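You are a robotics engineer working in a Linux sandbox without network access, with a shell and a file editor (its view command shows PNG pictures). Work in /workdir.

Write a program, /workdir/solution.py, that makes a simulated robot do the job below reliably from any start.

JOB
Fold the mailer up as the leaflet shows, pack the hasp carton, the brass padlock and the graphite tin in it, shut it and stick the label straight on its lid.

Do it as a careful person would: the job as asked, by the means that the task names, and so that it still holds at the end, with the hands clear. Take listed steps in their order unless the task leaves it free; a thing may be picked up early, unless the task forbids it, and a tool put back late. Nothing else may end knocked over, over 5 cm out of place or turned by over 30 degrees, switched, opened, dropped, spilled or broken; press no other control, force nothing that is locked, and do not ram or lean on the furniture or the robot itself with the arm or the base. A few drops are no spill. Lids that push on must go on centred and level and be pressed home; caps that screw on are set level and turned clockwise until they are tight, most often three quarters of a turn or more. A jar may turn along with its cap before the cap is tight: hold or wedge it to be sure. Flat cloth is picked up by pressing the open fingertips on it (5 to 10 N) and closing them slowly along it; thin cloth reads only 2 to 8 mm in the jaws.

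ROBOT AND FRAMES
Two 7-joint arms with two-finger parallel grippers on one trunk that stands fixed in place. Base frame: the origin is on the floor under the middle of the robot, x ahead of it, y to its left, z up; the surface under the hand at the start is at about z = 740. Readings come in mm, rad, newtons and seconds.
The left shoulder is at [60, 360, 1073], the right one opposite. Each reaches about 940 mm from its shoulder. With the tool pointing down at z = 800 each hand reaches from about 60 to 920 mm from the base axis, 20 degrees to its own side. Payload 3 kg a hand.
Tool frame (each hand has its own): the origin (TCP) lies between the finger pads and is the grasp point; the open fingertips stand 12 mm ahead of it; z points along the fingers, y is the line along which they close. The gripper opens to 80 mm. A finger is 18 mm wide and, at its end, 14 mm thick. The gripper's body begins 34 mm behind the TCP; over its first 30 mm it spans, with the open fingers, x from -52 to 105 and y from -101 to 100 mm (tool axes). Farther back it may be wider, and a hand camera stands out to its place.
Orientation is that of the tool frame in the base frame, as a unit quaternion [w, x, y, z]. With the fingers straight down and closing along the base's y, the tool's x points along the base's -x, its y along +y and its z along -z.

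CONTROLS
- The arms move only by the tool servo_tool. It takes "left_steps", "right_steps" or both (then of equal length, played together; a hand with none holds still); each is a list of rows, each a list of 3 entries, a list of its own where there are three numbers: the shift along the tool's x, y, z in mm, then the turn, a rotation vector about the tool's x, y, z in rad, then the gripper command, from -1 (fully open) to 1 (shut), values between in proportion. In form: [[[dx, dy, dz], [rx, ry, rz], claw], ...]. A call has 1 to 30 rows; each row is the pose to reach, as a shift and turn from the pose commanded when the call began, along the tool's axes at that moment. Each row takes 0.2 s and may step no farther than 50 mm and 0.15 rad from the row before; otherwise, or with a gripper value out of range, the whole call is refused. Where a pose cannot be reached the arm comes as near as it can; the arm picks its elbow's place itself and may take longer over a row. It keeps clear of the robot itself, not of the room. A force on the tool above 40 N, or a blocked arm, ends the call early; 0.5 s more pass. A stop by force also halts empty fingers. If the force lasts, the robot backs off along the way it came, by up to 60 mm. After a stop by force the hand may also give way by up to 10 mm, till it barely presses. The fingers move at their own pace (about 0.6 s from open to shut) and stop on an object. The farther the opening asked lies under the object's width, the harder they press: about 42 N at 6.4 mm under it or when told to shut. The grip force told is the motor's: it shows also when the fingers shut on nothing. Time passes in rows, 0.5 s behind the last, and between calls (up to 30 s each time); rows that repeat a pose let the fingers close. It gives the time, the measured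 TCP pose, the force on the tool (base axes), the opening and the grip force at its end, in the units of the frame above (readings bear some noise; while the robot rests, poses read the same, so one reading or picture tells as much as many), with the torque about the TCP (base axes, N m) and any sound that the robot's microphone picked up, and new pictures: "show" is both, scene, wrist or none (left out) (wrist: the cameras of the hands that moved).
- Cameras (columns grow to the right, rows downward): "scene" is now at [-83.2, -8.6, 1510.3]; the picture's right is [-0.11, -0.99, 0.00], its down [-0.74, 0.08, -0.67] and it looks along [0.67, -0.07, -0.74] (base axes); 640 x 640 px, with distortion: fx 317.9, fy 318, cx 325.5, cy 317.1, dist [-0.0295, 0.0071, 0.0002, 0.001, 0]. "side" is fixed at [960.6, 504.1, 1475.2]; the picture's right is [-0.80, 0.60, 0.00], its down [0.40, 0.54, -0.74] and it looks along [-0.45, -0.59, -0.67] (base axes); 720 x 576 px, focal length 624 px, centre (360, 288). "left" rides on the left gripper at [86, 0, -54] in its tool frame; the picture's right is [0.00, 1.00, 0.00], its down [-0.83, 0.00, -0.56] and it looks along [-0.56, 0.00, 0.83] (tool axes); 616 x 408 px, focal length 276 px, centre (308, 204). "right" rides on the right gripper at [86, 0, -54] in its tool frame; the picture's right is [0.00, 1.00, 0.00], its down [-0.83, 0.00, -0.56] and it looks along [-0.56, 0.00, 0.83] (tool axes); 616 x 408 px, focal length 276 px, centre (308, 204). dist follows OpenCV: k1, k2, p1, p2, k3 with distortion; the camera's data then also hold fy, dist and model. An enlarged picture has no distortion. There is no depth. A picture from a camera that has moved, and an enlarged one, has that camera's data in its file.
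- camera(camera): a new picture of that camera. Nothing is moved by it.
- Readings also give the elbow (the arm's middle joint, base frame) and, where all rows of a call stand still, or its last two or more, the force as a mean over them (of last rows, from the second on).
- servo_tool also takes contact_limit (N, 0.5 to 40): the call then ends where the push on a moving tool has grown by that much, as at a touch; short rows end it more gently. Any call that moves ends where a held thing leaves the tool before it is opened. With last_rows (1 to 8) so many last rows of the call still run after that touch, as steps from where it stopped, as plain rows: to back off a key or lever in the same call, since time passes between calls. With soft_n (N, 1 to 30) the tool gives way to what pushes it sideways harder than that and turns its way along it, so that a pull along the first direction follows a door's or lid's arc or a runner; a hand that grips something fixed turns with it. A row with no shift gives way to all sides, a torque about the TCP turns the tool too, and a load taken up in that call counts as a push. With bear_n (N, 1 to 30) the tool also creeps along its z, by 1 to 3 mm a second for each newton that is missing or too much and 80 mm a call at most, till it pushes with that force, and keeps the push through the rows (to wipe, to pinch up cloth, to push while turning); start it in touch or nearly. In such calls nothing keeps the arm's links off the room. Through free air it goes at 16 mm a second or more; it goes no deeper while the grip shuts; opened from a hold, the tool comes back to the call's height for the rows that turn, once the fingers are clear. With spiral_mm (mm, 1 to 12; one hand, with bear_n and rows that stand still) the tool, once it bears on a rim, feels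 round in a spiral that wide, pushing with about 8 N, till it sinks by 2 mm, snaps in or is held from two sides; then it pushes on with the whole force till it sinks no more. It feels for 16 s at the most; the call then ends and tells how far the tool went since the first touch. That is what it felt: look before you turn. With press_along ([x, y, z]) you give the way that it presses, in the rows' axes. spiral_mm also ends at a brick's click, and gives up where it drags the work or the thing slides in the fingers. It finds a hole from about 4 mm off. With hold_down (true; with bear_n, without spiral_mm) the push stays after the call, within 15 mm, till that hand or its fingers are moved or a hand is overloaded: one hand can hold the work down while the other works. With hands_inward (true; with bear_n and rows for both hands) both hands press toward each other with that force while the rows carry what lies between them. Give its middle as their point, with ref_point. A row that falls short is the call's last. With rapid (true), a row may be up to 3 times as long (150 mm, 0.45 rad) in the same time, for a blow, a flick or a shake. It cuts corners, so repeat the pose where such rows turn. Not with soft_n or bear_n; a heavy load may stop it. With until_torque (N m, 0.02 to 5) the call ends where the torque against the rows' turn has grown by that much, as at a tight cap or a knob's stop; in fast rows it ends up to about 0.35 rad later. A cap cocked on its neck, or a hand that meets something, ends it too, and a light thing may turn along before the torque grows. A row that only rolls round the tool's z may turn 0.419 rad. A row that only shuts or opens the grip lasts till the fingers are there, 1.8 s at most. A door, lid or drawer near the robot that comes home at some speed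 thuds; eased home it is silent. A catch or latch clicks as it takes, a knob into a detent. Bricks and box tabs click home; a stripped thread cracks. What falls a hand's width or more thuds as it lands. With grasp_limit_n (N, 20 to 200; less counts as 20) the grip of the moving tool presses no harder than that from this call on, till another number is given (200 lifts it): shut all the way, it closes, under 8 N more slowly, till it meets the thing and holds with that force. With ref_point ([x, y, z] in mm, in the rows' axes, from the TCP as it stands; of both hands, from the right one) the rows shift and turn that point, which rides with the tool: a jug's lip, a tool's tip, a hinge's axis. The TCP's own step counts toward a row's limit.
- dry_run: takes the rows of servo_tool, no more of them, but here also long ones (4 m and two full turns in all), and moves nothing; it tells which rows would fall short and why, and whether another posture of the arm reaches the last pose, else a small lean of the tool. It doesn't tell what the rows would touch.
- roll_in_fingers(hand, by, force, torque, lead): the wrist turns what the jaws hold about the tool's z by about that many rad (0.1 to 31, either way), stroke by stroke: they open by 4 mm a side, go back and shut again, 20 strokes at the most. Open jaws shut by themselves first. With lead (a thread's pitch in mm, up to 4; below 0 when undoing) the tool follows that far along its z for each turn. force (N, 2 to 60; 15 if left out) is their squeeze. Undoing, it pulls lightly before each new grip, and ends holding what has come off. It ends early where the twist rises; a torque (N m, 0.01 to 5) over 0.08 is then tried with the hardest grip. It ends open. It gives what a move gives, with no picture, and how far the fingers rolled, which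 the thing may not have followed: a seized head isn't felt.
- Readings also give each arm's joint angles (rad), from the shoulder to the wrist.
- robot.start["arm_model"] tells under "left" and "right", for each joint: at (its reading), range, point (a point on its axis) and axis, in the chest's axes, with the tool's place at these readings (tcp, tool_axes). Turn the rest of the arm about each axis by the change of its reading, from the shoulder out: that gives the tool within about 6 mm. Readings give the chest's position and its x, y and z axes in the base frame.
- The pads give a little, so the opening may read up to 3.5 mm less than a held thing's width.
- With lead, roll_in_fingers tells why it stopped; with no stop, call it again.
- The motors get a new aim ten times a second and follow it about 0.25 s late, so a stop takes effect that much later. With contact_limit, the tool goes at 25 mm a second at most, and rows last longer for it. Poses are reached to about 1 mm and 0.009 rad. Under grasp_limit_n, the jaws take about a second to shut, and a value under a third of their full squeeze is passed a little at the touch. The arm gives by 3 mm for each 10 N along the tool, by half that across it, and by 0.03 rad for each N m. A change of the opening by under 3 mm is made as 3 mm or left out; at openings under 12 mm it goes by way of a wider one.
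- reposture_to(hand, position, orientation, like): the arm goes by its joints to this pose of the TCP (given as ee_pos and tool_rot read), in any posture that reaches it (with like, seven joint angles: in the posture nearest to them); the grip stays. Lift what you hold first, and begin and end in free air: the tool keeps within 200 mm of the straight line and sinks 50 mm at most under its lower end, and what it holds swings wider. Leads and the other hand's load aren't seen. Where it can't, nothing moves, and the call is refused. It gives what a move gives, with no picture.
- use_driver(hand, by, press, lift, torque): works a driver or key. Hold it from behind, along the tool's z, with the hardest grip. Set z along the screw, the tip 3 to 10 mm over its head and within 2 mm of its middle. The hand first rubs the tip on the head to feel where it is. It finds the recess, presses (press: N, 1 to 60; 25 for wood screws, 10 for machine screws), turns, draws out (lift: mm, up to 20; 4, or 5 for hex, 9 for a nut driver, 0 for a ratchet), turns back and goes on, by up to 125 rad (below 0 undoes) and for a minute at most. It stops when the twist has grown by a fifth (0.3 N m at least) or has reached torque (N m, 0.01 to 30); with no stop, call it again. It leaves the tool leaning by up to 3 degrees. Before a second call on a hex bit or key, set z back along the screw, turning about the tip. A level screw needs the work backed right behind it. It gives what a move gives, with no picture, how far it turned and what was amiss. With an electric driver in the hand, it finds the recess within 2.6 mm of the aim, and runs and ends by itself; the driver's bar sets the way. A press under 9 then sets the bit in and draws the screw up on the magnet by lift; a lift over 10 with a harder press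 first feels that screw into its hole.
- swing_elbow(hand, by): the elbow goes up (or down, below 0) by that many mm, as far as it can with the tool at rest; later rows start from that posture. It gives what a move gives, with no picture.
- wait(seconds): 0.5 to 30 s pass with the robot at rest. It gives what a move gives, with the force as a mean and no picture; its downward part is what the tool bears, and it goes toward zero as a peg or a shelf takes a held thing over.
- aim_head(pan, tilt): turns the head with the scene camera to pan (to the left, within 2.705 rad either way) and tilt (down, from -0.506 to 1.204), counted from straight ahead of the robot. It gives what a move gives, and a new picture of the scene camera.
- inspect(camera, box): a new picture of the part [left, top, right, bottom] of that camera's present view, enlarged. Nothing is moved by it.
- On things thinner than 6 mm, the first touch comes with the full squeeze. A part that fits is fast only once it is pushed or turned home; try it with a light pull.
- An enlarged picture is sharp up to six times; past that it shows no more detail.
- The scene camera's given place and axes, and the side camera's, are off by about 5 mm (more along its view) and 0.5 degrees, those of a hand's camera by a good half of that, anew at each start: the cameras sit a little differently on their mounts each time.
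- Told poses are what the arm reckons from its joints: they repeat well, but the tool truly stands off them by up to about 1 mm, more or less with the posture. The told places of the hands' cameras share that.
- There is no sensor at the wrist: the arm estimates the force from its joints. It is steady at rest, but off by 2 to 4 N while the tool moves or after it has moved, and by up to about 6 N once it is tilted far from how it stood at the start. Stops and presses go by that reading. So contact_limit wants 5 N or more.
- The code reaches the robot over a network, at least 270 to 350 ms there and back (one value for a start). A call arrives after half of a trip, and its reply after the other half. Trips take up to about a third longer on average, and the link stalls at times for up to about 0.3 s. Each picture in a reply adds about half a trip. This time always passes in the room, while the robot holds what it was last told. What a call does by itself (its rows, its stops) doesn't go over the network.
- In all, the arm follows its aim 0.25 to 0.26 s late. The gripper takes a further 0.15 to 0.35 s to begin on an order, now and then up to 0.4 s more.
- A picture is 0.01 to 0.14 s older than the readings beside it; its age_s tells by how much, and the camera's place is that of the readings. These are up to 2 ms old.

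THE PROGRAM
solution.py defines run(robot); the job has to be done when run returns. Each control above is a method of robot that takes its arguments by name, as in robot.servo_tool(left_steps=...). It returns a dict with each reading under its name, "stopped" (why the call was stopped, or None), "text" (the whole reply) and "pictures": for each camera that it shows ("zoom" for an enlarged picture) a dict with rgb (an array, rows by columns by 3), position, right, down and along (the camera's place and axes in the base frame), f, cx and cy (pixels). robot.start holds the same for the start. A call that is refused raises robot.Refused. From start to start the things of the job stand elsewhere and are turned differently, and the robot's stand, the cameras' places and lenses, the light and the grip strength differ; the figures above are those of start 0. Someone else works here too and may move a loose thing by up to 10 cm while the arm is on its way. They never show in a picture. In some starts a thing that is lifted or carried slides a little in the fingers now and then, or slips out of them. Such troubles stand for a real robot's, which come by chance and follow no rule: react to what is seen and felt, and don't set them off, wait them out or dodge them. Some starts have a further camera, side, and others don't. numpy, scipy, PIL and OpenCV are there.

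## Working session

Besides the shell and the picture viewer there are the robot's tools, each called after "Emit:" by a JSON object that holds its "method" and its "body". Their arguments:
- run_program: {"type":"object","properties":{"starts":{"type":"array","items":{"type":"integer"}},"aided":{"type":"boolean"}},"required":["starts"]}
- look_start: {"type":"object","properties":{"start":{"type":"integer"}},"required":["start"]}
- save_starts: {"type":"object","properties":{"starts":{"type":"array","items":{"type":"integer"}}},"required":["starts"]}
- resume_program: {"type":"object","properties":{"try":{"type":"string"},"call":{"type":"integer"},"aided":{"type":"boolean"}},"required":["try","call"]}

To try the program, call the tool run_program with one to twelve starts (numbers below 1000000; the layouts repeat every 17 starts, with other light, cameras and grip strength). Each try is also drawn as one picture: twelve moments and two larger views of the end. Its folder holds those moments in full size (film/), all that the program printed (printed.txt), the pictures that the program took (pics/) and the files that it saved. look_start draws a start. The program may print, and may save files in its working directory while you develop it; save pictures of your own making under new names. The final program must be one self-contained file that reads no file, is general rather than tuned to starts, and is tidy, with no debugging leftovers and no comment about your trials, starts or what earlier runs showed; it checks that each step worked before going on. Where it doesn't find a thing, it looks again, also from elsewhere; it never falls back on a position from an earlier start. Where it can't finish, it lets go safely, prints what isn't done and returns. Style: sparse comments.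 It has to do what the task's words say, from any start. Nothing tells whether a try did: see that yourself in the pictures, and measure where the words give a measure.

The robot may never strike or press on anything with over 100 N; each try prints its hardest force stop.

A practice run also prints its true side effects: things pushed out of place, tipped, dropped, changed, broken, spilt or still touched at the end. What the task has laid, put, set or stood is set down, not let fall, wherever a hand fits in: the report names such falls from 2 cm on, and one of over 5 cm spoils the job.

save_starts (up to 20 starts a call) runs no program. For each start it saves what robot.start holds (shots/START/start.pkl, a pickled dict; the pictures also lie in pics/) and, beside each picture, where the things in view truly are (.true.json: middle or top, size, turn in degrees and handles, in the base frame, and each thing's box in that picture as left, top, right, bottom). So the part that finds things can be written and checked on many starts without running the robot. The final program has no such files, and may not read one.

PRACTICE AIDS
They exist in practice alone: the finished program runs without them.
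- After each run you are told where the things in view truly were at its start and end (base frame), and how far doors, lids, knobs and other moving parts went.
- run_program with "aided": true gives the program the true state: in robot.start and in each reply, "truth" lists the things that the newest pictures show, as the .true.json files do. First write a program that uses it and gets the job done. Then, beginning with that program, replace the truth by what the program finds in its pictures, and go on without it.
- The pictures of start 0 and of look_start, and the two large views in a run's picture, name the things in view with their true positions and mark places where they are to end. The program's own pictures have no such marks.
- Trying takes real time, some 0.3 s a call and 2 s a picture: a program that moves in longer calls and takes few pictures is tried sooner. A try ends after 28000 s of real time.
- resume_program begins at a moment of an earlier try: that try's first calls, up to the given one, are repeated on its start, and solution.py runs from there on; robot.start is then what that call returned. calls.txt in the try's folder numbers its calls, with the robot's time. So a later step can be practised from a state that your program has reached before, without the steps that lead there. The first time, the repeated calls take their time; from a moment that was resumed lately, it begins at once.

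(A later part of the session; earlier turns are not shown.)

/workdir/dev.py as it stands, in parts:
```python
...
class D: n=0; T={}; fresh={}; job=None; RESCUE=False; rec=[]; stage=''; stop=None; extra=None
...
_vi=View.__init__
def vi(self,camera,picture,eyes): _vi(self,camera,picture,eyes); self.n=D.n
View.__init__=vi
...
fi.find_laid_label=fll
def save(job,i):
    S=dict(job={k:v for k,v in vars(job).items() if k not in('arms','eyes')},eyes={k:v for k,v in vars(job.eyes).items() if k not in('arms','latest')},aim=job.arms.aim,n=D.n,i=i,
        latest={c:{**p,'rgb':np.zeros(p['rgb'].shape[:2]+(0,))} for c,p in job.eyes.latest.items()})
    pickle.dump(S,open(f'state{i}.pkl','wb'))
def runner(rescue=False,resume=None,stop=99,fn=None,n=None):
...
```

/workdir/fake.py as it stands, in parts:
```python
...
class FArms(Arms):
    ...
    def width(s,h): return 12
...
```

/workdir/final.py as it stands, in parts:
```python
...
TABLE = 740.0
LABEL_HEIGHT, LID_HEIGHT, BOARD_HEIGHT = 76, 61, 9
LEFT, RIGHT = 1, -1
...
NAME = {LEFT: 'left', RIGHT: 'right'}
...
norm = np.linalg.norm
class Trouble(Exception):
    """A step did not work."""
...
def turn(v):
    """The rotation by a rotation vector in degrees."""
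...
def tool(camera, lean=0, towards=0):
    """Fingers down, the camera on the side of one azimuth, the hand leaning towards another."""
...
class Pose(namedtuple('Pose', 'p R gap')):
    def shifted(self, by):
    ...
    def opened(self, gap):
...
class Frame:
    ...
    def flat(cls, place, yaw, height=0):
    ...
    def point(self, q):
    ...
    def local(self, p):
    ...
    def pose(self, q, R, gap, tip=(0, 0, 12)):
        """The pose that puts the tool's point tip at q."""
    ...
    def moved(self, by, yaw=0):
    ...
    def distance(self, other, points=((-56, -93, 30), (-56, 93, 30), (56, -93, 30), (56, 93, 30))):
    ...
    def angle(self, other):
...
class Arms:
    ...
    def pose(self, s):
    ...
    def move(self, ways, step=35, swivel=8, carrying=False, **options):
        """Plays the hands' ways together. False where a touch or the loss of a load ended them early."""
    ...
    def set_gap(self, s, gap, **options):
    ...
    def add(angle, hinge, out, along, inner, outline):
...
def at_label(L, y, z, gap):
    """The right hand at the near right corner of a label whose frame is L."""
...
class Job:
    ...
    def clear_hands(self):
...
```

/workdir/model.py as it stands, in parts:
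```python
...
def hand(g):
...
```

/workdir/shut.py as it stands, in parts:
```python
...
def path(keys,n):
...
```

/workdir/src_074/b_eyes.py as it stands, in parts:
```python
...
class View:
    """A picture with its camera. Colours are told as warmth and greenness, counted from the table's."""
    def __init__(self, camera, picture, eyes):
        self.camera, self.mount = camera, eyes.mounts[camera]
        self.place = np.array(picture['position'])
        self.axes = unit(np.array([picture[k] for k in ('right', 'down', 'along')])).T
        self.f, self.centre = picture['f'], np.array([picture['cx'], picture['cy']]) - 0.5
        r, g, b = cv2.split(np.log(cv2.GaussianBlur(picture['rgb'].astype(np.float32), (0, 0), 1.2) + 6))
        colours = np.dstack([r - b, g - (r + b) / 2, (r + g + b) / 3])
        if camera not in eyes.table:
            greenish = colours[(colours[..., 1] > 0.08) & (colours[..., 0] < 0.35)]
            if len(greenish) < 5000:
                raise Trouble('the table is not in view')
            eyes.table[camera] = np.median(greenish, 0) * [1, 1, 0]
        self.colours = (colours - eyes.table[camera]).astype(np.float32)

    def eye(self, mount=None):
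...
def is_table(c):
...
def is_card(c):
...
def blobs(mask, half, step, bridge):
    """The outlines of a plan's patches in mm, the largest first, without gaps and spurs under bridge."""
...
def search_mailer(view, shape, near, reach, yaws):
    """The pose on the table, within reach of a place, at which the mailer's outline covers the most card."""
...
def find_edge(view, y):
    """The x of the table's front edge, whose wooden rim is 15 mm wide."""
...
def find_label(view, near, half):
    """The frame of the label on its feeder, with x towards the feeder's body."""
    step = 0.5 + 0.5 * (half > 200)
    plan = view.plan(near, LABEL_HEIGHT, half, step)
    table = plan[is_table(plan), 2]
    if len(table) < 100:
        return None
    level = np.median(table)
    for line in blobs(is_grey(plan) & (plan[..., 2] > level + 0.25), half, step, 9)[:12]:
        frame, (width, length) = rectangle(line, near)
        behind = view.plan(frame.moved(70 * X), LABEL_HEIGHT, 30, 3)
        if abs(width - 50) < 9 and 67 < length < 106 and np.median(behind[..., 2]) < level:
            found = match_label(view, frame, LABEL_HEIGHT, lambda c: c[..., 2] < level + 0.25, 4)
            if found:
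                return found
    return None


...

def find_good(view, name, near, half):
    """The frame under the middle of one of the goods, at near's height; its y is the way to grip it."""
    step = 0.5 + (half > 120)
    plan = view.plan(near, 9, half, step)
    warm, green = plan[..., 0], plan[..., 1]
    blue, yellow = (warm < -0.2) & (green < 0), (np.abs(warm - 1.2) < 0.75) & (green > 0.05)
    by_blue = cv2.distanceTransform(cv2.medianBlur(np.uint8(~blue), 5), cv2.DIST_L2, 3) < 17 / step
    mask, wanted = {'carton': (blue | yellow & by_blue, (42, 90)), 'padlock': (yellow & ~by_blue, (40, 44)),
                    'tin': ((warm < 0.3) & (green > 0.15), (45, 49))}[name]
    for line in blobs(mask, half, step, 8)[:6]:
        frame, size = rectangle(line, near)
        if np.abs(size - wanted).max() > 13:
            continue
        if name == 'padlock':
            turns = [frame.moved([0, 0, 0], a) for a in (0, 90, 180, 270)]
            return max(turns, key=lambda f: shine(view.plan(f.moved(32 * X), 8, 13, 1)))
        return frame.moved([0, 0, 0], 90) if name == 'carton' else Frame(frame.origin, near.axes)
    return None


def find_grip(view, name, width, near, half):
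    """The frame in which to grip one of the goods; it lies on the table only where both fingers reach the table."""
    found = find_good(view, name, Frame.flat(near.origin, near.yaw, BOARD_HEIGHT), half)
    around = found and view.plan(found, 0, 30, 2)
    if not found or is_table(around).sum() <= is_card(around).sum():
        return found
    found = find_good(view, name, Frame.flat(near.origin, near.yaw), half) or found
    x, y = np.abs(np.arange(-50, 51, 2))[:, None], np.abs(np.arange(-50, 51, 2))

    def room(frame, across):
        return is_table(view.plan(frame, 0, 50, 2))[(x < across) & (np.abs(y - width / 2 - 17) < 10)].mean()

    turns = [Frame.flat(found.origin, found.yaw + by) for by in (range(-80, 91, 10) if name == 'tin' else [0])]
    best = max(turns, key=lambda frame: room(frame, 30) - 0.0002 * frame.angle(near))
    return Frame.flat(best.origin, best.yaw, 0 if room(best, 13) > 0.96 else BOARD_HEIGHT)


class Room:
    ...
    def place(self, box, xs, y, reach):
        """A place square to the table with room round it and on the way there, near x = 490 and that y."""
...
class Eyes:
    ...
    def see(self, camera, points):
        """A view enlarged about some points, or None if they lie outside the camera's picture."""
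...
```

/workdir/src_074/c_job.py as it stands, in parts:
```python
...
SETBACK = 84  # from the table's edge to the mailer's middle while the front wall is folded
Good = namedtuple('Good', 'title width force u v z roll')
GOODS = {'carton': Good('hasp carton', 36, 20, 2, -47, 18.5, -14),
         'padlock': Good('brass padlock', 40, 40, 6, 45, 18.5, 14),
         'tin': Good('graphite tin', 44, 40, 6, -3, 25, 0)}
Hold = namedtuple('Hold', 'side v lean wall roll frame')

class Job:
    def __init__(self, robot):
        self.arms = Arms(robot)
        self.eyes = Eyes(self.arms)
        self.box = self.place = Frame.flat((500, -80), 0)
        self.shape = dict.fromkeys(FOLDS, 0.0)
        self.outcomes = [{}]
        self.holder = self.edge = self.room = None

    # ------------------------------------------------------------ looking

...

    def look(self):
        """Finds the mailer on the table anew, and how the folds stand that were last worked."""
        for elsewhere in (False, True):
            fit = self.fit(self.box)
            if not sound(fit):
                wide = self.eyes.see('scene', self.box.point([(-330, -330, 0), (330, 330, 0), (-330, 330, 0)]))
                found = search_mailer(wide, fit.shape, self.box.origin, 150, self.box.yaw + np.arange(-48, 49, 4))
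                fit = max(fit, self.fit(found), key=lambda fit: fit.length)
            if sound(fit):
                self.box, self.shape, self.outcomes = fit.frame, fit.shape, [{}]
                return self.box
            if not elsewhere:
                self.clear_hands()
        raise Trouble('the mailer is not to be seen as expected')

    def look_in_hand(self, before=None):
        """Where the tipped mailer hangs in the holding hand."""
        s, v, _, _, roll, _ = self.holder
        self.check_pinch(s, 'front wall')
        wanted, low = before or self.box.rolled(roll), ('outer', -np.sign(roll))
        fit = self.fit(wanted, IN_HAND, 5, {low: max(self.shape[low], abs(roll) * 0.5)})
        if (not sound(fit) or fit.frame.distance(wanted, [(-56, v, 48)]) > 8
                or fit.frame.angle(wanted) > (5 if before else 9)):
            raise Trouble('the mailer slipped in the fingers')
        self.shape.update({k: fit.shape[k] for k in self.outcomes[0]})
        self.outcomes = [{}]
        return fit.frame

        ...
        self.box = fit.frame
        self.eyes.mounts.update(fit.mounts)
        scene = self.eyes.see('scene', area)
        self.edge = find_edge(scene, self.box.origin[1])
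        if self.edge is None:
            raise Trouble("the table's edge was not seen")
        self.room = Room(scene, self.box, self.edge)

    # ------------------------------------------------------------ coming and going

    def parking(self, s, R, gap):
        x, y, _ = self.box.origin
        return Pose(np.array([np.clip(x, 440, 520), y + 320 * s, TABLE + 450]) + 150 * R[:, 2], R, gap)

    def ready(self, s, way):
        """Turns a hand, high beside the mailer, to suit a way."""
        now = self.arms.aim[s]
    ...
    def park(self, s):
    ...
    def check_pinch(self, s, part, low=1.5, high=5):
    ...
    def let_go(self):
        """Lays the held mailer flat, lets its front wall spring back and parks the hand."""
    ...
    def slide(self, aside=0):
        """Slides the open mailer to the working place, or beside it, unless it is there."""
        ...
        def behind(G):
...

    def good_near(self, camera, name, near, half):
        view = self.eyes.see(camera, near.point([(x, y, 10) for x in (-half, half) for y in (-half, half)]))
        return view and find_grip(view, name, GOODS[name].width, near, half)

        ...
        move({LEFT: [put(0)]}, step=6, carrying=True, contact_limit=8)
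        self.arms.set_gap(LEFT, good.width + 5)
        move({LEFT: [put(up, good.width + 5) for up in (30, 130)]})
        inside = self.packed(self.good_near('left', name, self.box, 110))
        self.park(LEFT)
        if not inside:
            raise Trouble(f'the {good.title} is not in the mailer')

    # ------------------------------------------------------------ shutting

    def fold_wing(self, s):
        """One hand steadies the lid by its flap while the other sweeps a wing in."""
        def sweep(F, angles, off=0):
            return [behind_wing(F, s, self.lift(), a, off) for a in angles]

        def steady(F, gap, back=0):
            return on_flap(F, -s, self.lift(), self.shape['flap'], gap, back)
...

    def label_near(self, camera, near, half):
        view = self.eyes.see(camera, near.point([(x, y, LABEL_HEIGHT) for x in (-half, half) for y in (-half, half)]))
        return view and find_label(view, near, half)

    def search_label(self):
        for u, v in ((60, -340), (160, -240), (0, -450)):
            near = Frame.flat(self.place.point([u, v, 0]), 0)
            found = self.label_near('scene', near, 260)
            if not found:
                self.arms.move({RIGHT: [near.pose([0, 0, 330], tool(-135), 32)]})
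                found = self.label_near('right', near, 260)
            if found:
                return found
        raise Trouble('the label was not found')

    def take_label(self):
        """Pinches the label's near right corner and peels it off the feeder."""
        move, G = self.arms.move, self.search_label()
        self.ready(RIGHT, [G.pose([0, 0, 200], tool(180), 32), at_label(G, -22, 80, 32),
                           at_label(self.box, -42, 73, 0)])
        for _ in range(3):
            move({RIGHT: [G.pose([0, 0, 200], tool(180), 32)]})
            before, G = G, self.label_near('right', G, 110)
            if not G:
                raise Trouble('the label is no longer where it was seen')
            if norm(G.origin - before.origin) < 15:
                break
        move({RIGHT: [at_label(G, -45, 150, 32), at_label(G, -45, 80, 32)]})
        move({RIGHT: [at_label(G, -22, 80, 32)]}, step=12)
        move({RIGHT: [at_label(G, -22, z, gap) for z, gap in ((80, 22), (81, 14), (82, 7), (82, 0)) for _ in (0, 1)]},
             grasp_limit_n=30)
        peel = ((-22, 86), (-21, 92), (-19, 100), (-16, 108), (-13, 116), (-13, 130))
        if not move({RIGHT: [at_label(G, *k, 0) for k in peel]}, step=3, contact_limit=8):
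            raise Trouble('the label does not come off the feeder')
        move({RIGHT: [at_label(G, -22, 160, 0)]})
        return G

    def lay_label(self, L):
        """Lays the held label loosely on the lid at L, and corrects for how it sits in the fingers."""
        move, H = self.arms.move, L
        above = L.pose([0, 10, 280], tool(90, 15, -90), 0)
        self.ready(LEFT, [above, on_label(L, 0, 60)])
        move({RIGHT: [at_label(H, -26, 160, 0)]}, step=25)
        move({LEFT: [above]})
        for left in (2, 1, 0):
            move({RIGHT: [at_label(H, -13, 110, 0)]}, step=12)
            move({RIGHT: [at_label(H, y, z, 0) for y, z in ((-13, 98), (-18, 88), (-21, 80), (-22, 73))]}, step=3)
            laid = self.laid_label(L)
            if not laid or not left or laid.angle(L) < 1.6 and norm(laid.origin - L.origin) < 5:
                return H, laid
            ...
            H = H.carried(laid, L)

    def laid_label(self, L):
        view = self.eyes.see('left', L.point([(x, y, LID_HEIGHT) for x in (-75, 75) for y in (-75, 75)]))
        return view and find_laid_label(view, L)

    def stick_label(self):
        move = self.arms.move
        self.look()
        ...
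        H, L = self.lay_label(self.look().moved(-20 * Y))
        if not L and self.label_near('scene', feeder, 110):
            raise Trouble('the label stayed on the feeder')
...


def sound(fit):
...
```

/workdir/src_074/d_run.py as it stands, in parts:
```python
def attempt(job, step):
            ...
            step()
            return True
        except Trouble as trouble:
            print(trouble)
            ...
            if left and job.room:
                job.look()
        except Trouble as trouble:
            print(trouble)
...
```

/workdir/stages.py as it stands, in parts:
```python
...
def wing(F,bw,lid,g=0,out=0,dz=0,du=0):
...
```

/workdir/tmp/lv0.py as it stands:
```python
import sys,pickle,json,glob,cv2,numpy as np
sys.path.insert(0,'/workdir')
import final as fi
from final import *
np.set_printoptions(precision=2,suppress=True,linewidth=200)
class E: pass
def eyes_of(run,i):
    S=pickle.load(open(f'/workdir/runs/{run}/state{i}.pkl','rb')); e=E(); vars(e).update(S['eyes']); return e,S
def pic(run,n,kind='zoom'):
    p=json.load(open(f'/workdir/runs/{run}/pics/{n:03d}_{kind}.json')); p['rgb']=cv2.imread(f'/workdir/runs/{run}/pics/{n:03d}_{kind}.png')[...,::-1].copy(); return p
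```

```bash
cd /workdir && for d in runs/073_* runs/074_*; do grep -q 'laid\[' $d/log.txt && echo "$(basename $d) $(grep 'laid\[' $d/log.txt | sed 's/.*array(\[\(.*\)\]), np.float64(\(.*\))) true \(.*\) z \([0-9.]*\) \(.*\)/(\1 a\2|\5)/' | tr -s ' ' | tr '\n' ' ') END $(grep '== end' $d/log.txt | sed 's/.*label \(\[[^]]*\] [-0-9]*\).*/\1/')"; done
```

```text
073_start17 (1. , 0.5 a0.0|0.2) ( 0.5, -0.5 a1.0|1.2)  END [  1. -21.  59.] 1
073_start18 (1.5, 1.5 a1.0|0.1) ( 1. , -1.5 a0.5|0.1)  END [  1. -20.  59.] 1
073_start20 (-2. , -0.5 a0.5|0.2) ( 1. , -0.5 a0.5|0.7)  END [ -1.4 -21.   59. ] 1
073_start22 (-0., 1. a0.5|0.8) ( 0. , -0.5 a1.5|1.3)  END [  0. -20.  59.] 2
073_start24 (-1., 1. a0.5|0.5) ( 1.5, -0.5 a0.5|0.0)  END [ -0.3 -20.   59. ] 0
073_start25 ( 0. , -0.5 a1.0|0.6) ( 0.5, -1. a0.0|-0.4)  END [  0. -22.  59.] 1
073_start29 (0.5, 0.5 a0.5|0.9) ( 0.5, -1. a1.0|1.4)  END [  1.4 -21.   59. ] 2
073_start31 (-0. , 1.5 a1.0|1.0) ( 1. , -1.5 a0.5|-0.0)  END [  0.3 -19.   59. ] 1
073_start32 (-0.5, -0.5 a0.0|-0.1) ( 1. , -0.5 a0.5|0.9)  END [  0.4 -21.   59. ] 1
073_start33 (1., 2. a0.0|0.3) ( 1. , -0.5 a1.0|1.3)  END [  1. -17.  59.] 1
074_start34 (-1.6, 3.4 a2.0|2.3) (-0.3, 4. a-2.5|-2.7) (0.6, 2. a-1.5|-1.7) (1. , 1.5 a0.0|-0.2)  END [  1. -10.  59.] -2
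074_start37 (-0. , 0.5 a1.5|1.3) ( 1. , -1.5 a0.5|0.8)  END [ -1. -20.  59.] 2
074_start38 (-1.5, 1. a1.0|0.2) ( 0.5, -0.5 a0.5|0.2)  END [  0. -20.  59.] 1
074_start43 (-1.7, 4.4 a2.5|2.0) (-1.9, 2.1 a-2.0|-2.0) (0.2, 3.5 a-2.5|-2.0) ( 1., -1. a0.5|0.5)  END [  0.3 -16.   59. ] -2
074_start45 (-0. , 0.5 a1.0|0.7) ( 1., -2. a0.5|0.7)  END [  1. -21.  59.] 2
074_start46 (0.5, 1. a0.0|0.1) (0.5, 0. a1.0|1.1)  END [  0.4 -21.   59. ] 1
074_start47 (-1. , 0.5 a0.5|0.3) (0., 0. a0.0|-0.2)  END [ -1.7 -20.   59. ] 0
074_start49 (-1. , 0.5 a-0.5|0.1) ( 0.5, -0.5 a1.5|1.6)  END [ -1.3 -20.   59. ] 1
```

```bash
cd /workdir && cat > solution.py <<'EOF'
import sys; sys.path.insert(0,'/workdir')
import dev
from final import *
def exp(job):
    A=job.arms
    job.clear_hands()
    for lean,gap in ((0,0),(7,0),(0,14),(0,0),(7,0),(0,14)):
        stops=0
        for i in range(6):
            F=Frame.flat((600+15*i,20-9*i),-29+11*i)
            P=lambda u,z:F.pose([u,0,z],tool(90,lean,-90),gap,(-5.7,0,12))
            try:
                A.move({LEFT:[P(0,40),P(0,12)]})
                A.move({LEFT:[P(0,-2)]*3},step=4)
                z=A.pose(LEFT).p[2]-A.aim[LEFT].p[2]-2
                A.move({LEFT:[P(-30,-1.5)]},step=12)
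                print('##',lean,gap,round(z,2))
            except Trouble as t: stops+=1
            A.move({LEFT:[P(-30,30)]})
        print('## lean',lean,'gap',gap,'stops',stops)
run=dev.runner(stop=0,fn=exp)
EOF
```

```text
(no output)
```

Emit:
{"method": "run_program", "body": {"starts": [46], "aided": true}}

```text
start 46: the program ran to its end; ended at 230 s after 150 calls; force stops 0; side effects: none; picture: runs/078_start46/film.png
truly, at the start (base frame, mm): mailer middle [456.0, -176.0, 741.0], turned -119.0 degrees; hasp carton middle [454.0, 197.0, 757.0], turned 96.0 degrees; mailer inside top [459.0, -178.0, 743.0], turned -119.0 degrees; brass padlock middle [524.0, 199.0, 757.0], turned 177.0 degrees; graphite tin middle [382.0, 194.0, 757.0], turned 93.0 degrees; label middle [461.0, -478.0, 816.0], turned -102.0 degrees; mailer right back ear middle [473.0, -318.0, 741.0], turned to 0.0 degrees (shut 90.0, open 0.0); mailer right outer wall middle [396.0, -283.0, 741.0], turned to -0.0 degrees (shut 90.0, open 0.0); order board middle [454.0, 197.0, 744.0], turned 93.0 degrees; mailer right wall top middle [380.0, -311.0, 741.0], turned to 0.0 degrees (shut 90.0, open 0.0); mailer right lid wing middle [553.0, -350.0, 741.0], turned to 0.0 degrees (shut 90.0, open 0.0); mailer right inner wall middle [364.0, -339.0, 741.0], turned to 0.0 degrees (shut 90.0, open 0.0); mailer back wall middle [530.0, -218.0, 741.0], turned to -0.0 degrees (shut 90.0, open 0.0); label feeder middle [518.0, -489.0, 777.0], turned -102.0 degrees; mailer lid middle [603.0, -260.0, 741.0], turned to -0.0 degrees (shut 90.0, open 0.0); mailer right front ear middle [326.0, -235.0, 741.0], turned to -0.0 degrees (shut 90.0, open 0.0)
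truly, at the end (base frame, mm): mailer middle [452.0, -181.0, 742.0], turned -118.0 degrees; hasp carton middle [454.0, 197.0, 757.0], turned 96.0 degrees; mailer inside top [455.0, -183.0, 743.0], turned -118.0 degrees; brass padlock middle [524.0, 199.0, 757.0], turned 177.0 degrees; graphite tin middle [382.0, 194.0, 757.0], turned 93.0 degrees; label middle [461.0, -478.0, 816.0], turned -102.0 degrees; mailer left inner wall middle [540.0, -17.0, 743.0], turned to 0.2 degrees (shut 90.0, open 0.0); mailer left back ear middle [580.0, -120.0, 742.0], turned to 0.0 degrees (shut 90.0, open 0.0); mailer left wall top middle [525.0, -45.0, 742.0], turned to 0.3 degrees (shut 90.0, open 0.0); mailer left lid wing middle [650.0, -171.0, 742.0], turned to 0.0 degrees (shut 90.0, open 0.0); mailer left outer wall middle [510.0, -73.0, 742.0], turned to 0.9 degrees (shut 90.0, open 0.0); mailer left front ear middle [432.0, -40.0, 742.0], turned to 0.0 degrees (shut 90.0, open 0.0); mailer back wall middle [527.0, -222.0, 742.0], turned to -0.0 degrees (shut 90.0, open 0.0); mailer lid middle [601.0, -261.0, 741.0], turned to 0.0 degrees (shut 90.0, open 0.0); mailer tuck flap middle [671.0, -299.0, 742.0], turned to 0.0 degrees (shut 90.0, open 0.0); label feeder middle [518.0, -489.0, 777.0], turned -102.0 degrees
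truly, parts that move: mailer right back ear turns from 90 (shut) to 0 (open) degrees: 0 at the start, 0 to 0 on the way, 0 at the end; mailer right outer wall turns from 90 (shut) to 0 (open) degrees: -0 at the start, -0 to -0 on the way, -0 at the end; mailer right wall top turns from 90 (shut) to 0 (open) degrees: 0 at the start, 0 to 0 on the way, 0 at the end; mailer right lid wing turns from 90 (shut) to 0 (open) degrees: 0 at the start, 0 to 0 on the way, 0 at the end; mailer right inner wall turns from 90 (shut) to 0 (open) degrees: 0 at the start, 0 to 0 on the way, 0 at the end; mailer back wall turns from 90 (shut) to 0 (open) degrees: -0 at the start, -0 to -0 on the way, -0 at the end; mailer lid turns from 90 (shut) to 0 (open) degrees: -0 at the start, -0 to -0 on the way, 0 at the end; mailer right front ear turns from 90 (shut) to 0 (open) degrees: -0 at the start, -0 to -0 on the way, -0 at the end
```

```bash
cd /workdir && grep '^##\|limit' runs/075*/log.txt | cut -c1-90 | tr '\n' ';' | cut -c1-2500
```

```text
grep: runs/075*/log.txt: No such file or directory
```

```bash
cd /workdir && ls runs | tail -3; grep '^##\|limit' runs/078*/log.txt | cut -c1-90 | tr '\n' ';' | cut -c1-2500; grep 'serv' runs/078*/log.txt | awk '{print $5,$8}' | sed -n 4,30p | tr '\n' ';'; for d in runs/073_* runs/074_*; do grep 'push_to_edge:99[56]' $d/log.txt | head -2 | awk '{printf "%s/%s ", $6,$7}'; done
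```

```text
074_start47
074_start49
078_start46
## 0 0 0.5;## 0 0 0.2;## 0 0 0.3;## 0 0 0.3;## 0 0 0.4;## 0 0 0.4;## lean 0 gap 0 stops 0;## 7 0 0.69;## 7 0 0.59;## 7 0 0.89;## 7 0 0.69;## 7 0 0.49;## 7 0 0.59;## lean 7 gap 0 stops 0;## 0 14 0.3;## 0 14 0.3;## 0 14 0.3;## 0 14 0.0;## 0 14 0.3;## 0 14 0.3;## lean 0 gap 14 stops 0;## 0 0 0.4;## 0 0 0.4;## 0 0 0.3;## 0 0 0.3;## 0 0 0.1;## 0 0 0.2;## lean 0 gap 0 stops 0;## 7 0 0.59;## 7 0 0.79;## 7 0 0.59;## 7 0 0.59;## 7 0 0.59;## 7 0 0.49;## lean 7 gap 0 stops 0;## 0 14 0.2;## 0 14 0.2;## 0 14 0.4;## 0 14 0.1;## 0 14 0.1;## 0 14 0.0;## lean 0 gap 14 stops 0;
F w;1 0.0;4 0.0;7 0.0;1 0.0;1 0.0;6 0.0;5 0.0;3 0.0;2 0.0;4 0.0;6 0.0;2 0.0;2 0.0;4 0.0;5 0.0;3 0.0;3 0.0;2 0.0;5 0.0;4 0.0;2 0.0;2 0.0;4 0.0;1 0.0;2 0.0;4 0.0;9/4 6/8 7/12 8/3 4/5 5/6 6/14 8/11 5/9 5/10 1/1 4/12 4/6 8/11 
```

```bash
cd /workdir && python3 - <<'EOF'
import re
def sub(f,a,b):
    s=open(f).read(); assert s.count(a)==1,(f,a[:60],s.count(a)); open(f,'w').write(s.replace(a,b))
E='src/b_eyes.py'; J='src/c_job.py'
sub(E,'''        colours = np.dstack([r - b, g - (r + b) / 2, (r + g + b) / 3])
        if camera not in eyes.table:
            greenish = colours[(colours[..., 1] > 0.08) & (colours[..., 0] < 0.35)]
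            if len(greenish) < 5000:
                raise Trouble('the table is not in view')
            eyes.table[camera] = np.median(greenish, 0) * [1, 1, 0]
        self.colours = (colours - eyes.table[camera]).astype(np.float32)
''','''        self.colours = np.dstack([r - b, g - (r + b) / 2, (r + g + b) / 3])
        if camera not in eyes.table:
            eyes.table[camera] = self.table_colour()
        self.colours -= eyes.table[camera]

    def table_colour(self):
        """The table is the greenest large thing at its height."""
        ground = self.plan(Frame.flat((650, -80), 0), 0, 350, 4)
        ground = ground[ground[..., 0] < 2]
        if len(ground) < 2000:
            raise Trouble('the table is not in view')
        green = np.median(ground[ground[:, 1] > np.quantile(ground[:, 1], 0.75)], 0)
        return np.median(ground[is_table(ground - green)], 0) * [1, 1, 0]
''')
sub(E,'''        if abs(width - 50) < 9 and 67 < length < 106 and np.median(behind[..., 2]) < level:
''','''        dark = (behind[..., 2] < level) & (behind[..., 1] < -0.07) & (behind[..., 0] < 0.2)
        if abs(width - 50) < 9 and 67 < length < 106 and dark.mean() > 0.5:
''')
sub(E,'''def find_good(view, name, near, half):
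    """The frame under the middle of one of the goods, at near's height; its y is the way to grip it."""
    step = 0.5 + (half > 120)
    plan = view.plan(near, 9, half, step)
    warm, green = plan[..., 0], plan[..., 1]
    blue, yellow = (warm < -0.2) & (green < 0), (np.abs(warm - 1.2) < 0.75) & (green > 0.05)
    by_blue = cv2.distanceTransform(cv2.medianBlur(np.uint8(~blue), 5), cv2.DIST_L2, 3) < 17 / step
    mask, wanted = {'carton': (blue | yellow & by_blue, (42, 90)), 'padlock': (yellow & ~by_blue, (40, 44)),
                    'tin': ((warm < 0.3) & (green > 0.15), (45, 49))}[name]
    for line in blobs(mask, half, step, 8)[:6]:
''','''def colours_of_goods(plan, step):
    warm, green = plan[..., 0], plan[..., 1]
    blue, yellow = (warm < -0.2) & (green < 0), (np.abs(warm - 1.2) < 0.75) & (green > 0.05)
    by_blue = cv2.distanceTransform(cv2.medianBlur(np.uint8(~blue), 5), cv2.DIST_L2, 3) < 17 / step
    return {'carton': blue, 'stripe': yellow & by_blue, 'padlock': yellow & ~by_blue,
            'tin': (warm < 0.3) & (green > 0.15)}


def far_end(view, name, frame):
    """The greatest x, in a frame under it, of the top of one of the goods."""
    lines = blobs(colours_of_goods(view.plan(frame, 16, 90, 1), 1)[name] & (np.abs(np.arange(-90, 91)) < 20), 90, 1, 5)
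    return lines[0][:, 0].max() if lines and cv2.contourArea(lines[0]) > 200 else None


def find_good(view, name, near, half):
    """The frame under the middle of one of the goods, at near's height; its y is the way to grip it."""
    step = 0.5 + (half > 120)
    masks = colours_of_goods(view.plan(near, 9, half, step), step)
    wanted = {'carton': (42, 90), 'padlock': (40, 44), 'tin': (45, 49)}[name]
    for line in blobs(masks[name] | masks['stripe'] & (name == 'carton'), half, step, 8)[:6]:
''')
sub(J,'''Good = namedtuple('Good', 'title width force u v z roll')
GOODS = {'carton': Good('hasp carton', 36, 20, 2, -47, 18.5, -14),
         'padlock': Good('brass padlock', 40, 40, 6, 45, 18.5, 14),
         'tin': Good('graphite tin', 44, 40, 6, -3, 25, 0)}
''','''Good = namedtuple('Good', 'title width length force u v z roll')
GOODS = {'carton': Good('hasp carton', 36, 85, 20, 2, -47, 18.5, -14),
         'padlock': Good('brass padlock', 40, 34, 40, 6, 45, 18.5, 14),
         'tin': Good('graphite tin', 44, 44, 40, 6, -3, 25, 0)}
''')
sub(J,'''        self.holder = self.edge = self.room = None
''','''        self.holder = self.edge = self.room = None
        self.lifted, self.doubted = set(), []
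''')
s=open(J).read()
a=s.index('    def look(self):'); b=s.index('    def look_in_hand')
s=s[:a]+'''    def seen(self):
        """Tries to find the mailer on the table anew, and how the folds stand that were last worked."""
        fit = self.fit(self.box)
        if not sound(fit):
            wide = self.eyes.around('scene', self.box, 0, 330)
            found = search_mailer(wide, fit.shape, self.box.origin, 150, self.box.yaw + np.arange(-48, 49, 4))
            fit = max(fit, self.fit(found), key=lambda fit: fit.length)
        if sound(fit):
            self.box, self.shape, self.outcomes = fit.frame, fit.shape, [{}]
        return sound(fit)

    def look(self):
        if not self.seen():
            self.clear_hands()
            if not self.seen():
                raise Trouble('the mailer is not to be seen as expected')
        return self.box

'''+s[b:]
a=s.index('    # ------------------------------------------------------------ coming and going')
s=s[:a]+'''    def search(self, s, title, find, places):
        """Looks round for a thing with the head and with a hand. What a close look once missed comes last."""
        doubted = None
        for u, v in places:
            near = Frame.flat(self.place.point([u, v, 0]), 0)
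            for camera in ('scene', NAME[s]):
                if camera != 'scene':
                    self.arms.move({s: [near.pose([-30, 0, 310], tool(140 * s), 60)]})
                found = find(camera, near, 230)
                if camera != 'scene':
                    self.park(s)
                if found and all(found.distance(other, [(0, 0, 0)]) > 25 for other in self.doubted):
                    return found
                doubted = found or doubted
        if not doubted:
            raise Trouble(f'the {title} was not found')
        return doubted

    def look_closely(self, s, title, find, guess, above):
        for _ in range(3):
            self.arms.move({s: [above(guess)]})
            found = find(NAME[s], guess, 115)
            if not found:
                self.doubted.append(guess)
                raise Trouble(f'the {title} is no longer where it was seen')
            if norm(found.origin - guess.origin) < 15:
                return found
            guess = found
        raise Trouble(f'the {title} does not stay in its place')

'''+s[a:]
a=s.index('    def good_near'); b=s.index('    # ------------------------------------------------------------ shutting')
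s=s[:a]+'''    def holds(self, name):
        """Looks from above whether one of the goods lies in the mailer."""
        self.arms.move({LEFT: [self.box.pose([0, 0, 150], tool(180), 50)]})
        plan = self.eyes.around('left', self.box, 10, 110).plan(self.box, 15, 85, 1)
        self.park(LEFT)
        return colours_of_goods(plan, 1)[name][35:145].sum() > 300

    def carry(self, name, way):
        if not (self.arms.move({LEFT: way}, step=22, carrying=True) and self.arms.width(LEFT) > 10):
            raise Trouble(f'the {GOODS[name].title} slipped from the fingers')

    def beside(self, v, z):
        """The left hand's lane into the mailer, in front of the lid's wing."""
        return self.box.pose([-10, v, z], tool(178), 0)

    def set_in(self, name, u):
        """Brings the held thing into the mailer, with the middle of its body at u."""
        good = GOODS[name]
        self.carry(name, [self.beside(255, 48)])
        held = self.box.moved([-10, 255, 46], -2)
        end = far_end(self.eyes.around('left', held, 16, 60), name, held)
        if end is not None and abs(end - good.length / 2) > 6:
            u -= np.clip(end - good.length / 2, -30, 30)
        if not self.seen():
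            raise Trouble('the mailer is not to be seen as expected')

        def put(up):
            return self.box.pose([u, good.v, good.z + up], turn(good.roll * X) @ tool(180), 0, (0, 0, 6))

        self.carry(name, [self.beside(155, 84), put(70), put(60)])
        self.arms.move({LEFT: [put(0)]}, step=6, carrying=True, contact_limit=8)
        if self.arms.pose(LEFT).p[2] - put(0).p[2] > 22:
            raise Trouble(f'the {good.title} met something on its way down')
        self.arms.set_gap(LEFT, good.width + 5)
        self.arms.move({LEFT: [put(up).opened(good.width + 5) for up in (30, 100)]})

    def pack(self, name):
        good, move = GOODS[name], self.arms.move

        def find(camera, near, half):
            view = self.eyes.around(camera, near, 10, half)
            return view and find_grip(view, name, good.width, near, half)

        def grip(spot, z, gap=good.width + 20):
            return spot.pose(z * Z, tool((spot.yaw - 45) % 180 + 45 - spot.yaw), gap, (0, 0, 6))

        self.let_go()
        if name in self.lifted and self.holds(name):
            return
        spot = self.search(LEFT, good.title, find, ((50, 330), (0, 90), (200, 420), (-100, 450)))
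        u, v, _ = self.look().local(spot.origin)
        if abs(u) < 50 and abs(v) < 82:
            return
        if -180 < u < 260 and v < 230:
            self.slide(max(-135, self.place.local(spot.origin)[1] - 245))
        self.ready(LEFT, [grip(spot, 100), grip(spot, 8), self.beside(-47, 15)])
        spot = self.look_closely(LEFT, good.title, find, spot, lambda spot: grip(spot, 100))
        move({LEFT: [grip(spot, 100), grip(spot, 60)]})
        if not move({LEFT: [grip(spot, 8)]}, step=8, contact_limit=8):
            raise Trouble(f'the hand met something beside the {good.title}')
        self.arms.set_gap(LEFT, 0, grasp_limit_n=good.force)
        self.check_pinch(LEFT, good.title, good.width - 4, good.width + 3)
        self.lifted.add(name)
        shackle_ahead = name == 'padlock' and grip(spot, 0).R[:, 0] @ spot.axes[:, 0] < 0
        try:
            self.carry(name, [grip(spot, z, 0) for z in (25, 45)])
            self.set_in(name, good.u - 14 * shackle_ahead)
        except Trouble:
            if self.arms.aim[LEFT].gap == 0 and self.arms.width(LEFT) > 10:
                here = self.arms.aim[LEFT]
                self.carry(name, [here.shifted((TABLE + 100 - here.p[2]) * Z), self.beside(255, 88), grip(spot, 45, 0)])
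                move({LEFT: [grip(spot, 8, 0)]}, step=6, carrying=True, contact_limit=8)
                self.arms.set_gap(LEFT, good.width + 20)
            raise
        if not self.holds(name):
            raise Trouble(f'the {good.title} is not in the mailer')

'''+s[b:]
a=s.index('    def label_near'); b=s.index('        move({RIGHT: [at_label(G, -22, z, gap)')
s=s[:a]+'''    def label_near(self, camera, near, half):
        view = self.eyes.around(camera, near, LABEL_HEIGHT, half)
        return view and find_label(view, near, half)

    def take_label(self):
        """Pinches the label's near right corner and peels it off the feeder."""
        move = self.arms.move

        def above(G):
            return G.pose([0, 0, 200], tool(180), 32)

        G = self.search(RIGHT, 'label', self.label_near, ((60, -340), (160, -240), (0, -450)))
        self.ready(RIGHT, [above(G), at_label(G, -22, 80, 32), at_label(self.box, -42, 73, 0)])
        G = self.look_closely(RIGHT, 'label', self.label_near, G, above)
        move({RIGHT: [at_label(G, -45, 150, 32), at_label(G, -45, 130, 32)]})
        if not move({RIGHT: [at_label(G, y, 80, 32) for y in (-45, -22)]}, step=6, contact_limit=8):
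            raise Trouble('the hand met something at the label')
'''+s[b:]
open(J,'w').write(s)
sub(J,'''laid.angle(L) < 1.6 and norm(laid.origin - L.origin) < 5''','''laid.angle(L) < 3.2 and norm(laid.origin - L.origin) < 7''')
sub(J,'''        view = self.eyes.see('left', L.point([(x, y, LID_HEIGHT) for x in (-75, 75) for y in (-75, 75)]))
''','''        view = self.eyes.around('left', L, LID_HEIGHT, 75)
''')
sub(J,"self.label_near('scene', feeder, 110)","self.label_near('scene', feeder, 160)")
open(E,'a').write('''
    def around(self, camera, frame, z, half):
        return self.see(camera, frame.point([(x, y, z) for x in (-half, half) for y in (-half, half)]))
''')
EOF
./build; sed -n 80,140p fake.py
```

```text
    def look_in_hand(s,b=None): s.look(); return s.box.rolled(s.holder.roll)
    def check_pinch(s,*a): pass
    def laid_label(s,L): return L
    def good_near(s,camera,name,near,half):
        if near is s.box: return s.box
        t=s.T[GOODS[name].title]; return Frame.flat(t['centre'],(t['yaw']+90*(name=='padlock'))*(name!='tin'),9).moved(-14*X*(name=='padlock'))
    def label_near(s,*a): return Frame.flat(s.T['label']['centre'],s.T['label']['yaw']+90)
COLL=True
def one(i):
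    j=FJob(i); G=None
    for n,st in steps_of(j):
        st()
        if 'front' in n: G=j.box
    w=j.arms.worst
    return f"{i} from {j.box0.origin[:2]} {j.box0.yaw:.0f} edge {G.origin[:2]} {j.room.clearance(G.point(j.room.outline)):.0f} place {j.place.origin[:2]} {j.room.clearance(j.place.point(j.room.outline)):.0f} t{j.arms.t:.0f} "+' '.join(f'{n} {w[n][0]} {w[n][1].split(" <")[0]}' for n in('reach','feeder','wall')),{k:dict(v) for k,v in LOG.items()}
if __name__=='__main__':
    import multiprocessing as mp
    np.set_printoptions(precision=0,suppress=True)
    L={}
    with mp.Pool(2) as P:
        for t,l in P.imap(one,[int(a) for a in sys.argv[1:]] or range(17)):
            print(t,flush=True)
            for k,v in l.items():
                for n,x in v.items(): L.setdefault(k,{})[n]=min(L.get(k,{}).get(n,(1e9,0)),x)
    pickle.dump(L,open('/workdir/tmp/fake.pkl','wb'))
    LIM=dict(reach=.03,feeder=15,board=10,table=8,wall=60,box=10,hands=15)
    with open('/workdir/tmp/fake.txt','w') as f:
        for k,v in L.items():
            o=[f'{n}={x:.2f}@{i}' if n=='reach' else f'{n}={x:.0f}@{i}' for n,(x,i) in v.items() if x<LIM[n]]
            if o: print(k,*o,file=f)
```

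```bash
cd /workdir && python3 - <<'EOF'
def sub(f,a,b):
    s=open(f).read(); assert s.count(a)==1,(f,a[:60],s.count(a)); open(f,'w').write(s.replace(a,b))
E='src/b_eyes.py'; J='src/c_job.py'
sub(E,'''def find_grip(view, name, width, near, half):
    """The frame in which to grip one of the goods; it lies on the table only where both fingers reach the table."""
    found = find_good(view, name, Frame.flat(near.origin, near.yaw, BOARD_HEIGHT), half)
    around = found and view.plan(found, 0, 30, 2)
    if not found or is_table(around).sum() <= is_card(around).sum():
        return found
''','''class Spot(Frame):
    """The frame under a thing to be gripped, and by how much the fingers must stop short of its ground."""

    def __init__(self, frame, short=0):
        super().__init__(frame.origin, frame.axes)
        self.short = short


def find_grip(view, name, width, near, half):
    """Where and how to grip one of the goods, on the board or on the table."""
    found = find_good(view, name, Frame.flat(near.origin, near.yaw, BOARD_HEIGHT), half)
    if not found:
        return None
    around = view.plan(found, 0, 30, 2)
    if is_table(around).sum() <= is_card(around).sum():
        return Spot(found)
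''')
sub(E,'''    return Frame.flat(best.origin, best.yaw, 0 if room(best, 13) > 0.96 else BOARD_HEIGHT)
''','''    return Spot(best, 0 if room(best, 13) > 0.96 else BOARD_HEIGHT)
''')
sub(J,'''    def set_in(self, name, u):''','''    def set_in(self, name, u, short):''')
sub(J,'''[self.beside(255, 48)]''','''[self.beside(255, 48 + short)]''')
sub(J,'''good.z + up], turn''','''good.z + short + up], turn''')
sub(J,'''spot.pose(z * Z, tool((spot.yaw''','''spot.pose((z + spot.short) * Z, tool((spot.yaw''')
sub(J,'''good.u - 14 * shackle_ahead)''','''good.u - 14 * shackle_ahead, spot.short)''')
sub('src/d_run.py','''            return True
        except Trouble as trouble:''','''            return True
        except (Trouble, ValueError, cv2.error) as trouble:''')
sub('src/d_run.py','''                job.look()
        except Trouble as trouble:''','''                job.look()
        except (Trouble, ValueError, cv2.error) as trouble:''')
sub('dev.py','''def save(job,i):''','''_fe=fi.far_end
def fe(view,name,frame):
    r=_fe(view,name,frame); t=D.T.get(GOODS[name].title); o=''
    if t: G=Frame.flat(t['centre'],t['yaw']+90*(name=='padlock')).moved(-14*X*(name=='padlock')); o=f"true {frame.local(G.origin)[:2]} z {t['centre'][2]-740} tilt {t['tilt']}"
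    print(f'  held[{D.n}]',name,r and r-GOODS[name].length/2,o); return r
fi.far_end=fe
CALLS=[]
def recorded(n):
    f=getattr(fi,n)
    def g(view,*a):
        r=f(view,*a)
        if view.camera!='x':
            CALLS.append(dict(f=n,camera=view.camera,pic={**view.pic,'rgb':cv2.imencode('.png',view.pic['rgb'])[1]},mount=view.mount,table=D.job.eyes.table[view.camera],a=a,r=r))
            pickle.dump(CALLS,open('finds.pkl','wb'))
        return r
    setattr(fi,n,g)
for n in('find_grip','find_label','find_laid_label','far_end','find_edge'): recorded(n)
def save(job,i):''')
sub('dev.py','_vi(self,camera,picture,eyes); self.n=D.n','_vi(self,camera,picture,eyes); self.n=D.n; self.pic=picture')
s=open('fake.py').read()
a=s.index('    def good_near'); b=s.index('    def label_near')
s=s[:a]+'''    def seen(s): s.look(); return True
    def holds(s,name):
        s.arms.move({LEFT: [s.box.pose([0, 0, 150], tool(180), 50)]}); s.park(LEFT); return True
    def pack(s,name):
        t=s.T[GOODS[name].title]; f=Spot(Frame.flat(t['centre'],(t['yaw']+90*(name=='padlock'))*(name!='tin'),9).moved(-14*X*(name=='padlock')))
        fi.find_grip=lambda *a:f; fi.far_end=lambda *a:None; s.eyes.around=lambda *a:1; Job.pack(s,name)
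'''+s[b:]
open('fake.py','w').write(s)
EOF
./build; time python3 fake.py 0 6 10 12 13 16 && grep 'pack\|set_in\|carry\|holds\|closely\|take_label' tmp/fake.txt
cat > tmp/c3.py <<'EOF'
import sys,pickle,os; sys.path.insert(0,'/workdir'); sys.path.insert(0,'/workdir/tmp')
from lv0 import *
rows=pickle.load(open('tmp/c1.pkl','rb')); out=[]
for i,cam,t,c in rows:
    S=pickle.load(open(f'shots/{i}/start.pkl','rb')); e=E(); e.mounts={cam:np.zeros(6)}; e.table={}
    try: View(cam,S['pictures'][cam],e); out.append(np.r_[i,(e.table[cam]-t)[:2]])
    except Trouble as x: print(i,cam,x)
out=np.array(out); print(np.percentile(out[:,1:],[0,2,50,98,100],axis=0).T)
e=E(); e.mounts={'scene':np.zeros(6)}; e.table={}; v=View('scene',pic('074_start41',9),e); print(e.table, find_edge(v,-132))
EOF
python3 tmp/c3.py
```

```text
0 from [459. -24.] 19 edge [420. -34.] 49 place [490. -74.] 44 t817 reach 0.15 approach:973 feeder 6.8 take_label:1416 wall 310.47 take_label:1413
6 from [ 514. -155.] 22 edge [ 471. -155.] 43 place [ 491. -155.] 42 t821 reach 0.15 ready:939 feeder 6.8 take_label:1416 wall 58.63 take_label:1413
10 from [ 574. -125.] 29 edge [ 526. -125.] 41 place [526. -75.] 74 t820 reach 0.28 crease_flap:1248 feeder 6.8 take_label:1416 wall 223.09 take_label:1413
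12 from [ 456. -176.] -29 edge [ 372. -176.] 60 place [ 492. -116.] 40 t814 reach 0.01 approach:973 feeder 6.8 take_label:1416 wall 31.2 take_label:1413
13 from [498. -19.] 12 edge [468.   1.] 42 place [488.   1.] 42 t815 reach 0.1 crease_flap:1248 feeder 5.59 fold_wing:1349 wall 168.65 take_label:1413
16 from [541. -78.] 9 edge [518. -88.] 46 place [518. -88.] 46 t812 reach 0.28 crease_flap:1248 feeder 6.8 take_label:1416 wall 336.5 take_label:1413
pack:1317 board=-11@6
pack:1319 board=-11@6
set_in:1289 < pack:1325 box=4@0
set_in:1292 < pack:1325 table=4@0 box=1@0
set_in:1293 < pack:1325 box=6@0
take_label:1413 < stick_label:1447 wall=31@12
take_label:1414 < stick_label:1447 feeder=7@10 wall=31@12
take_label:1416 < stick_label:1447 feeder=7@10 wall=54@12
take_label:1419 < stick_label:1447 feeder=8@10 wall=54@12
take_label:1421 < stick_label:1447 wall=54@12
[[-0.03 -0.01 -0.    0.02  0.04]
 [-0.01 -0.01 -0.    0.    0.01]]
{'scene': array([0.47, 0.09, 0.  ])} 371.0
real	0m25.612s
user	0m50.171s
sys	0m0.193s
```

```bash
cd /workdir && cat > tmp/l2.py <<'EOF'
import sys; sys.path.insert(0,'/workdir/tmp')
from lv0 import *
e,S=eyes_of('074_start36',16); P=S['job']['place']
v=View('scene',pic('074_start36',545),e)
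for h in(230,260):
    r=find_label(v,Frame.flat(P.point([60,-340,0]),0),h); print(r and (r.origin,r.yaw))
EOF
python3 tmp/l2.py; cat > solution.py <<'EOF'
import sys; sys.path.insert(0,'/workdir')
import dev
run=dev.runner()
EOF
rm -rf src_079; cp -r src src_079
```

```text
(array([ 516.58, -469.04,  740.  ]), np.float64(18.82471084594727))
(array([ 516.59, -469.03,  740.  ]), np.float64(18.82471084594727))
```

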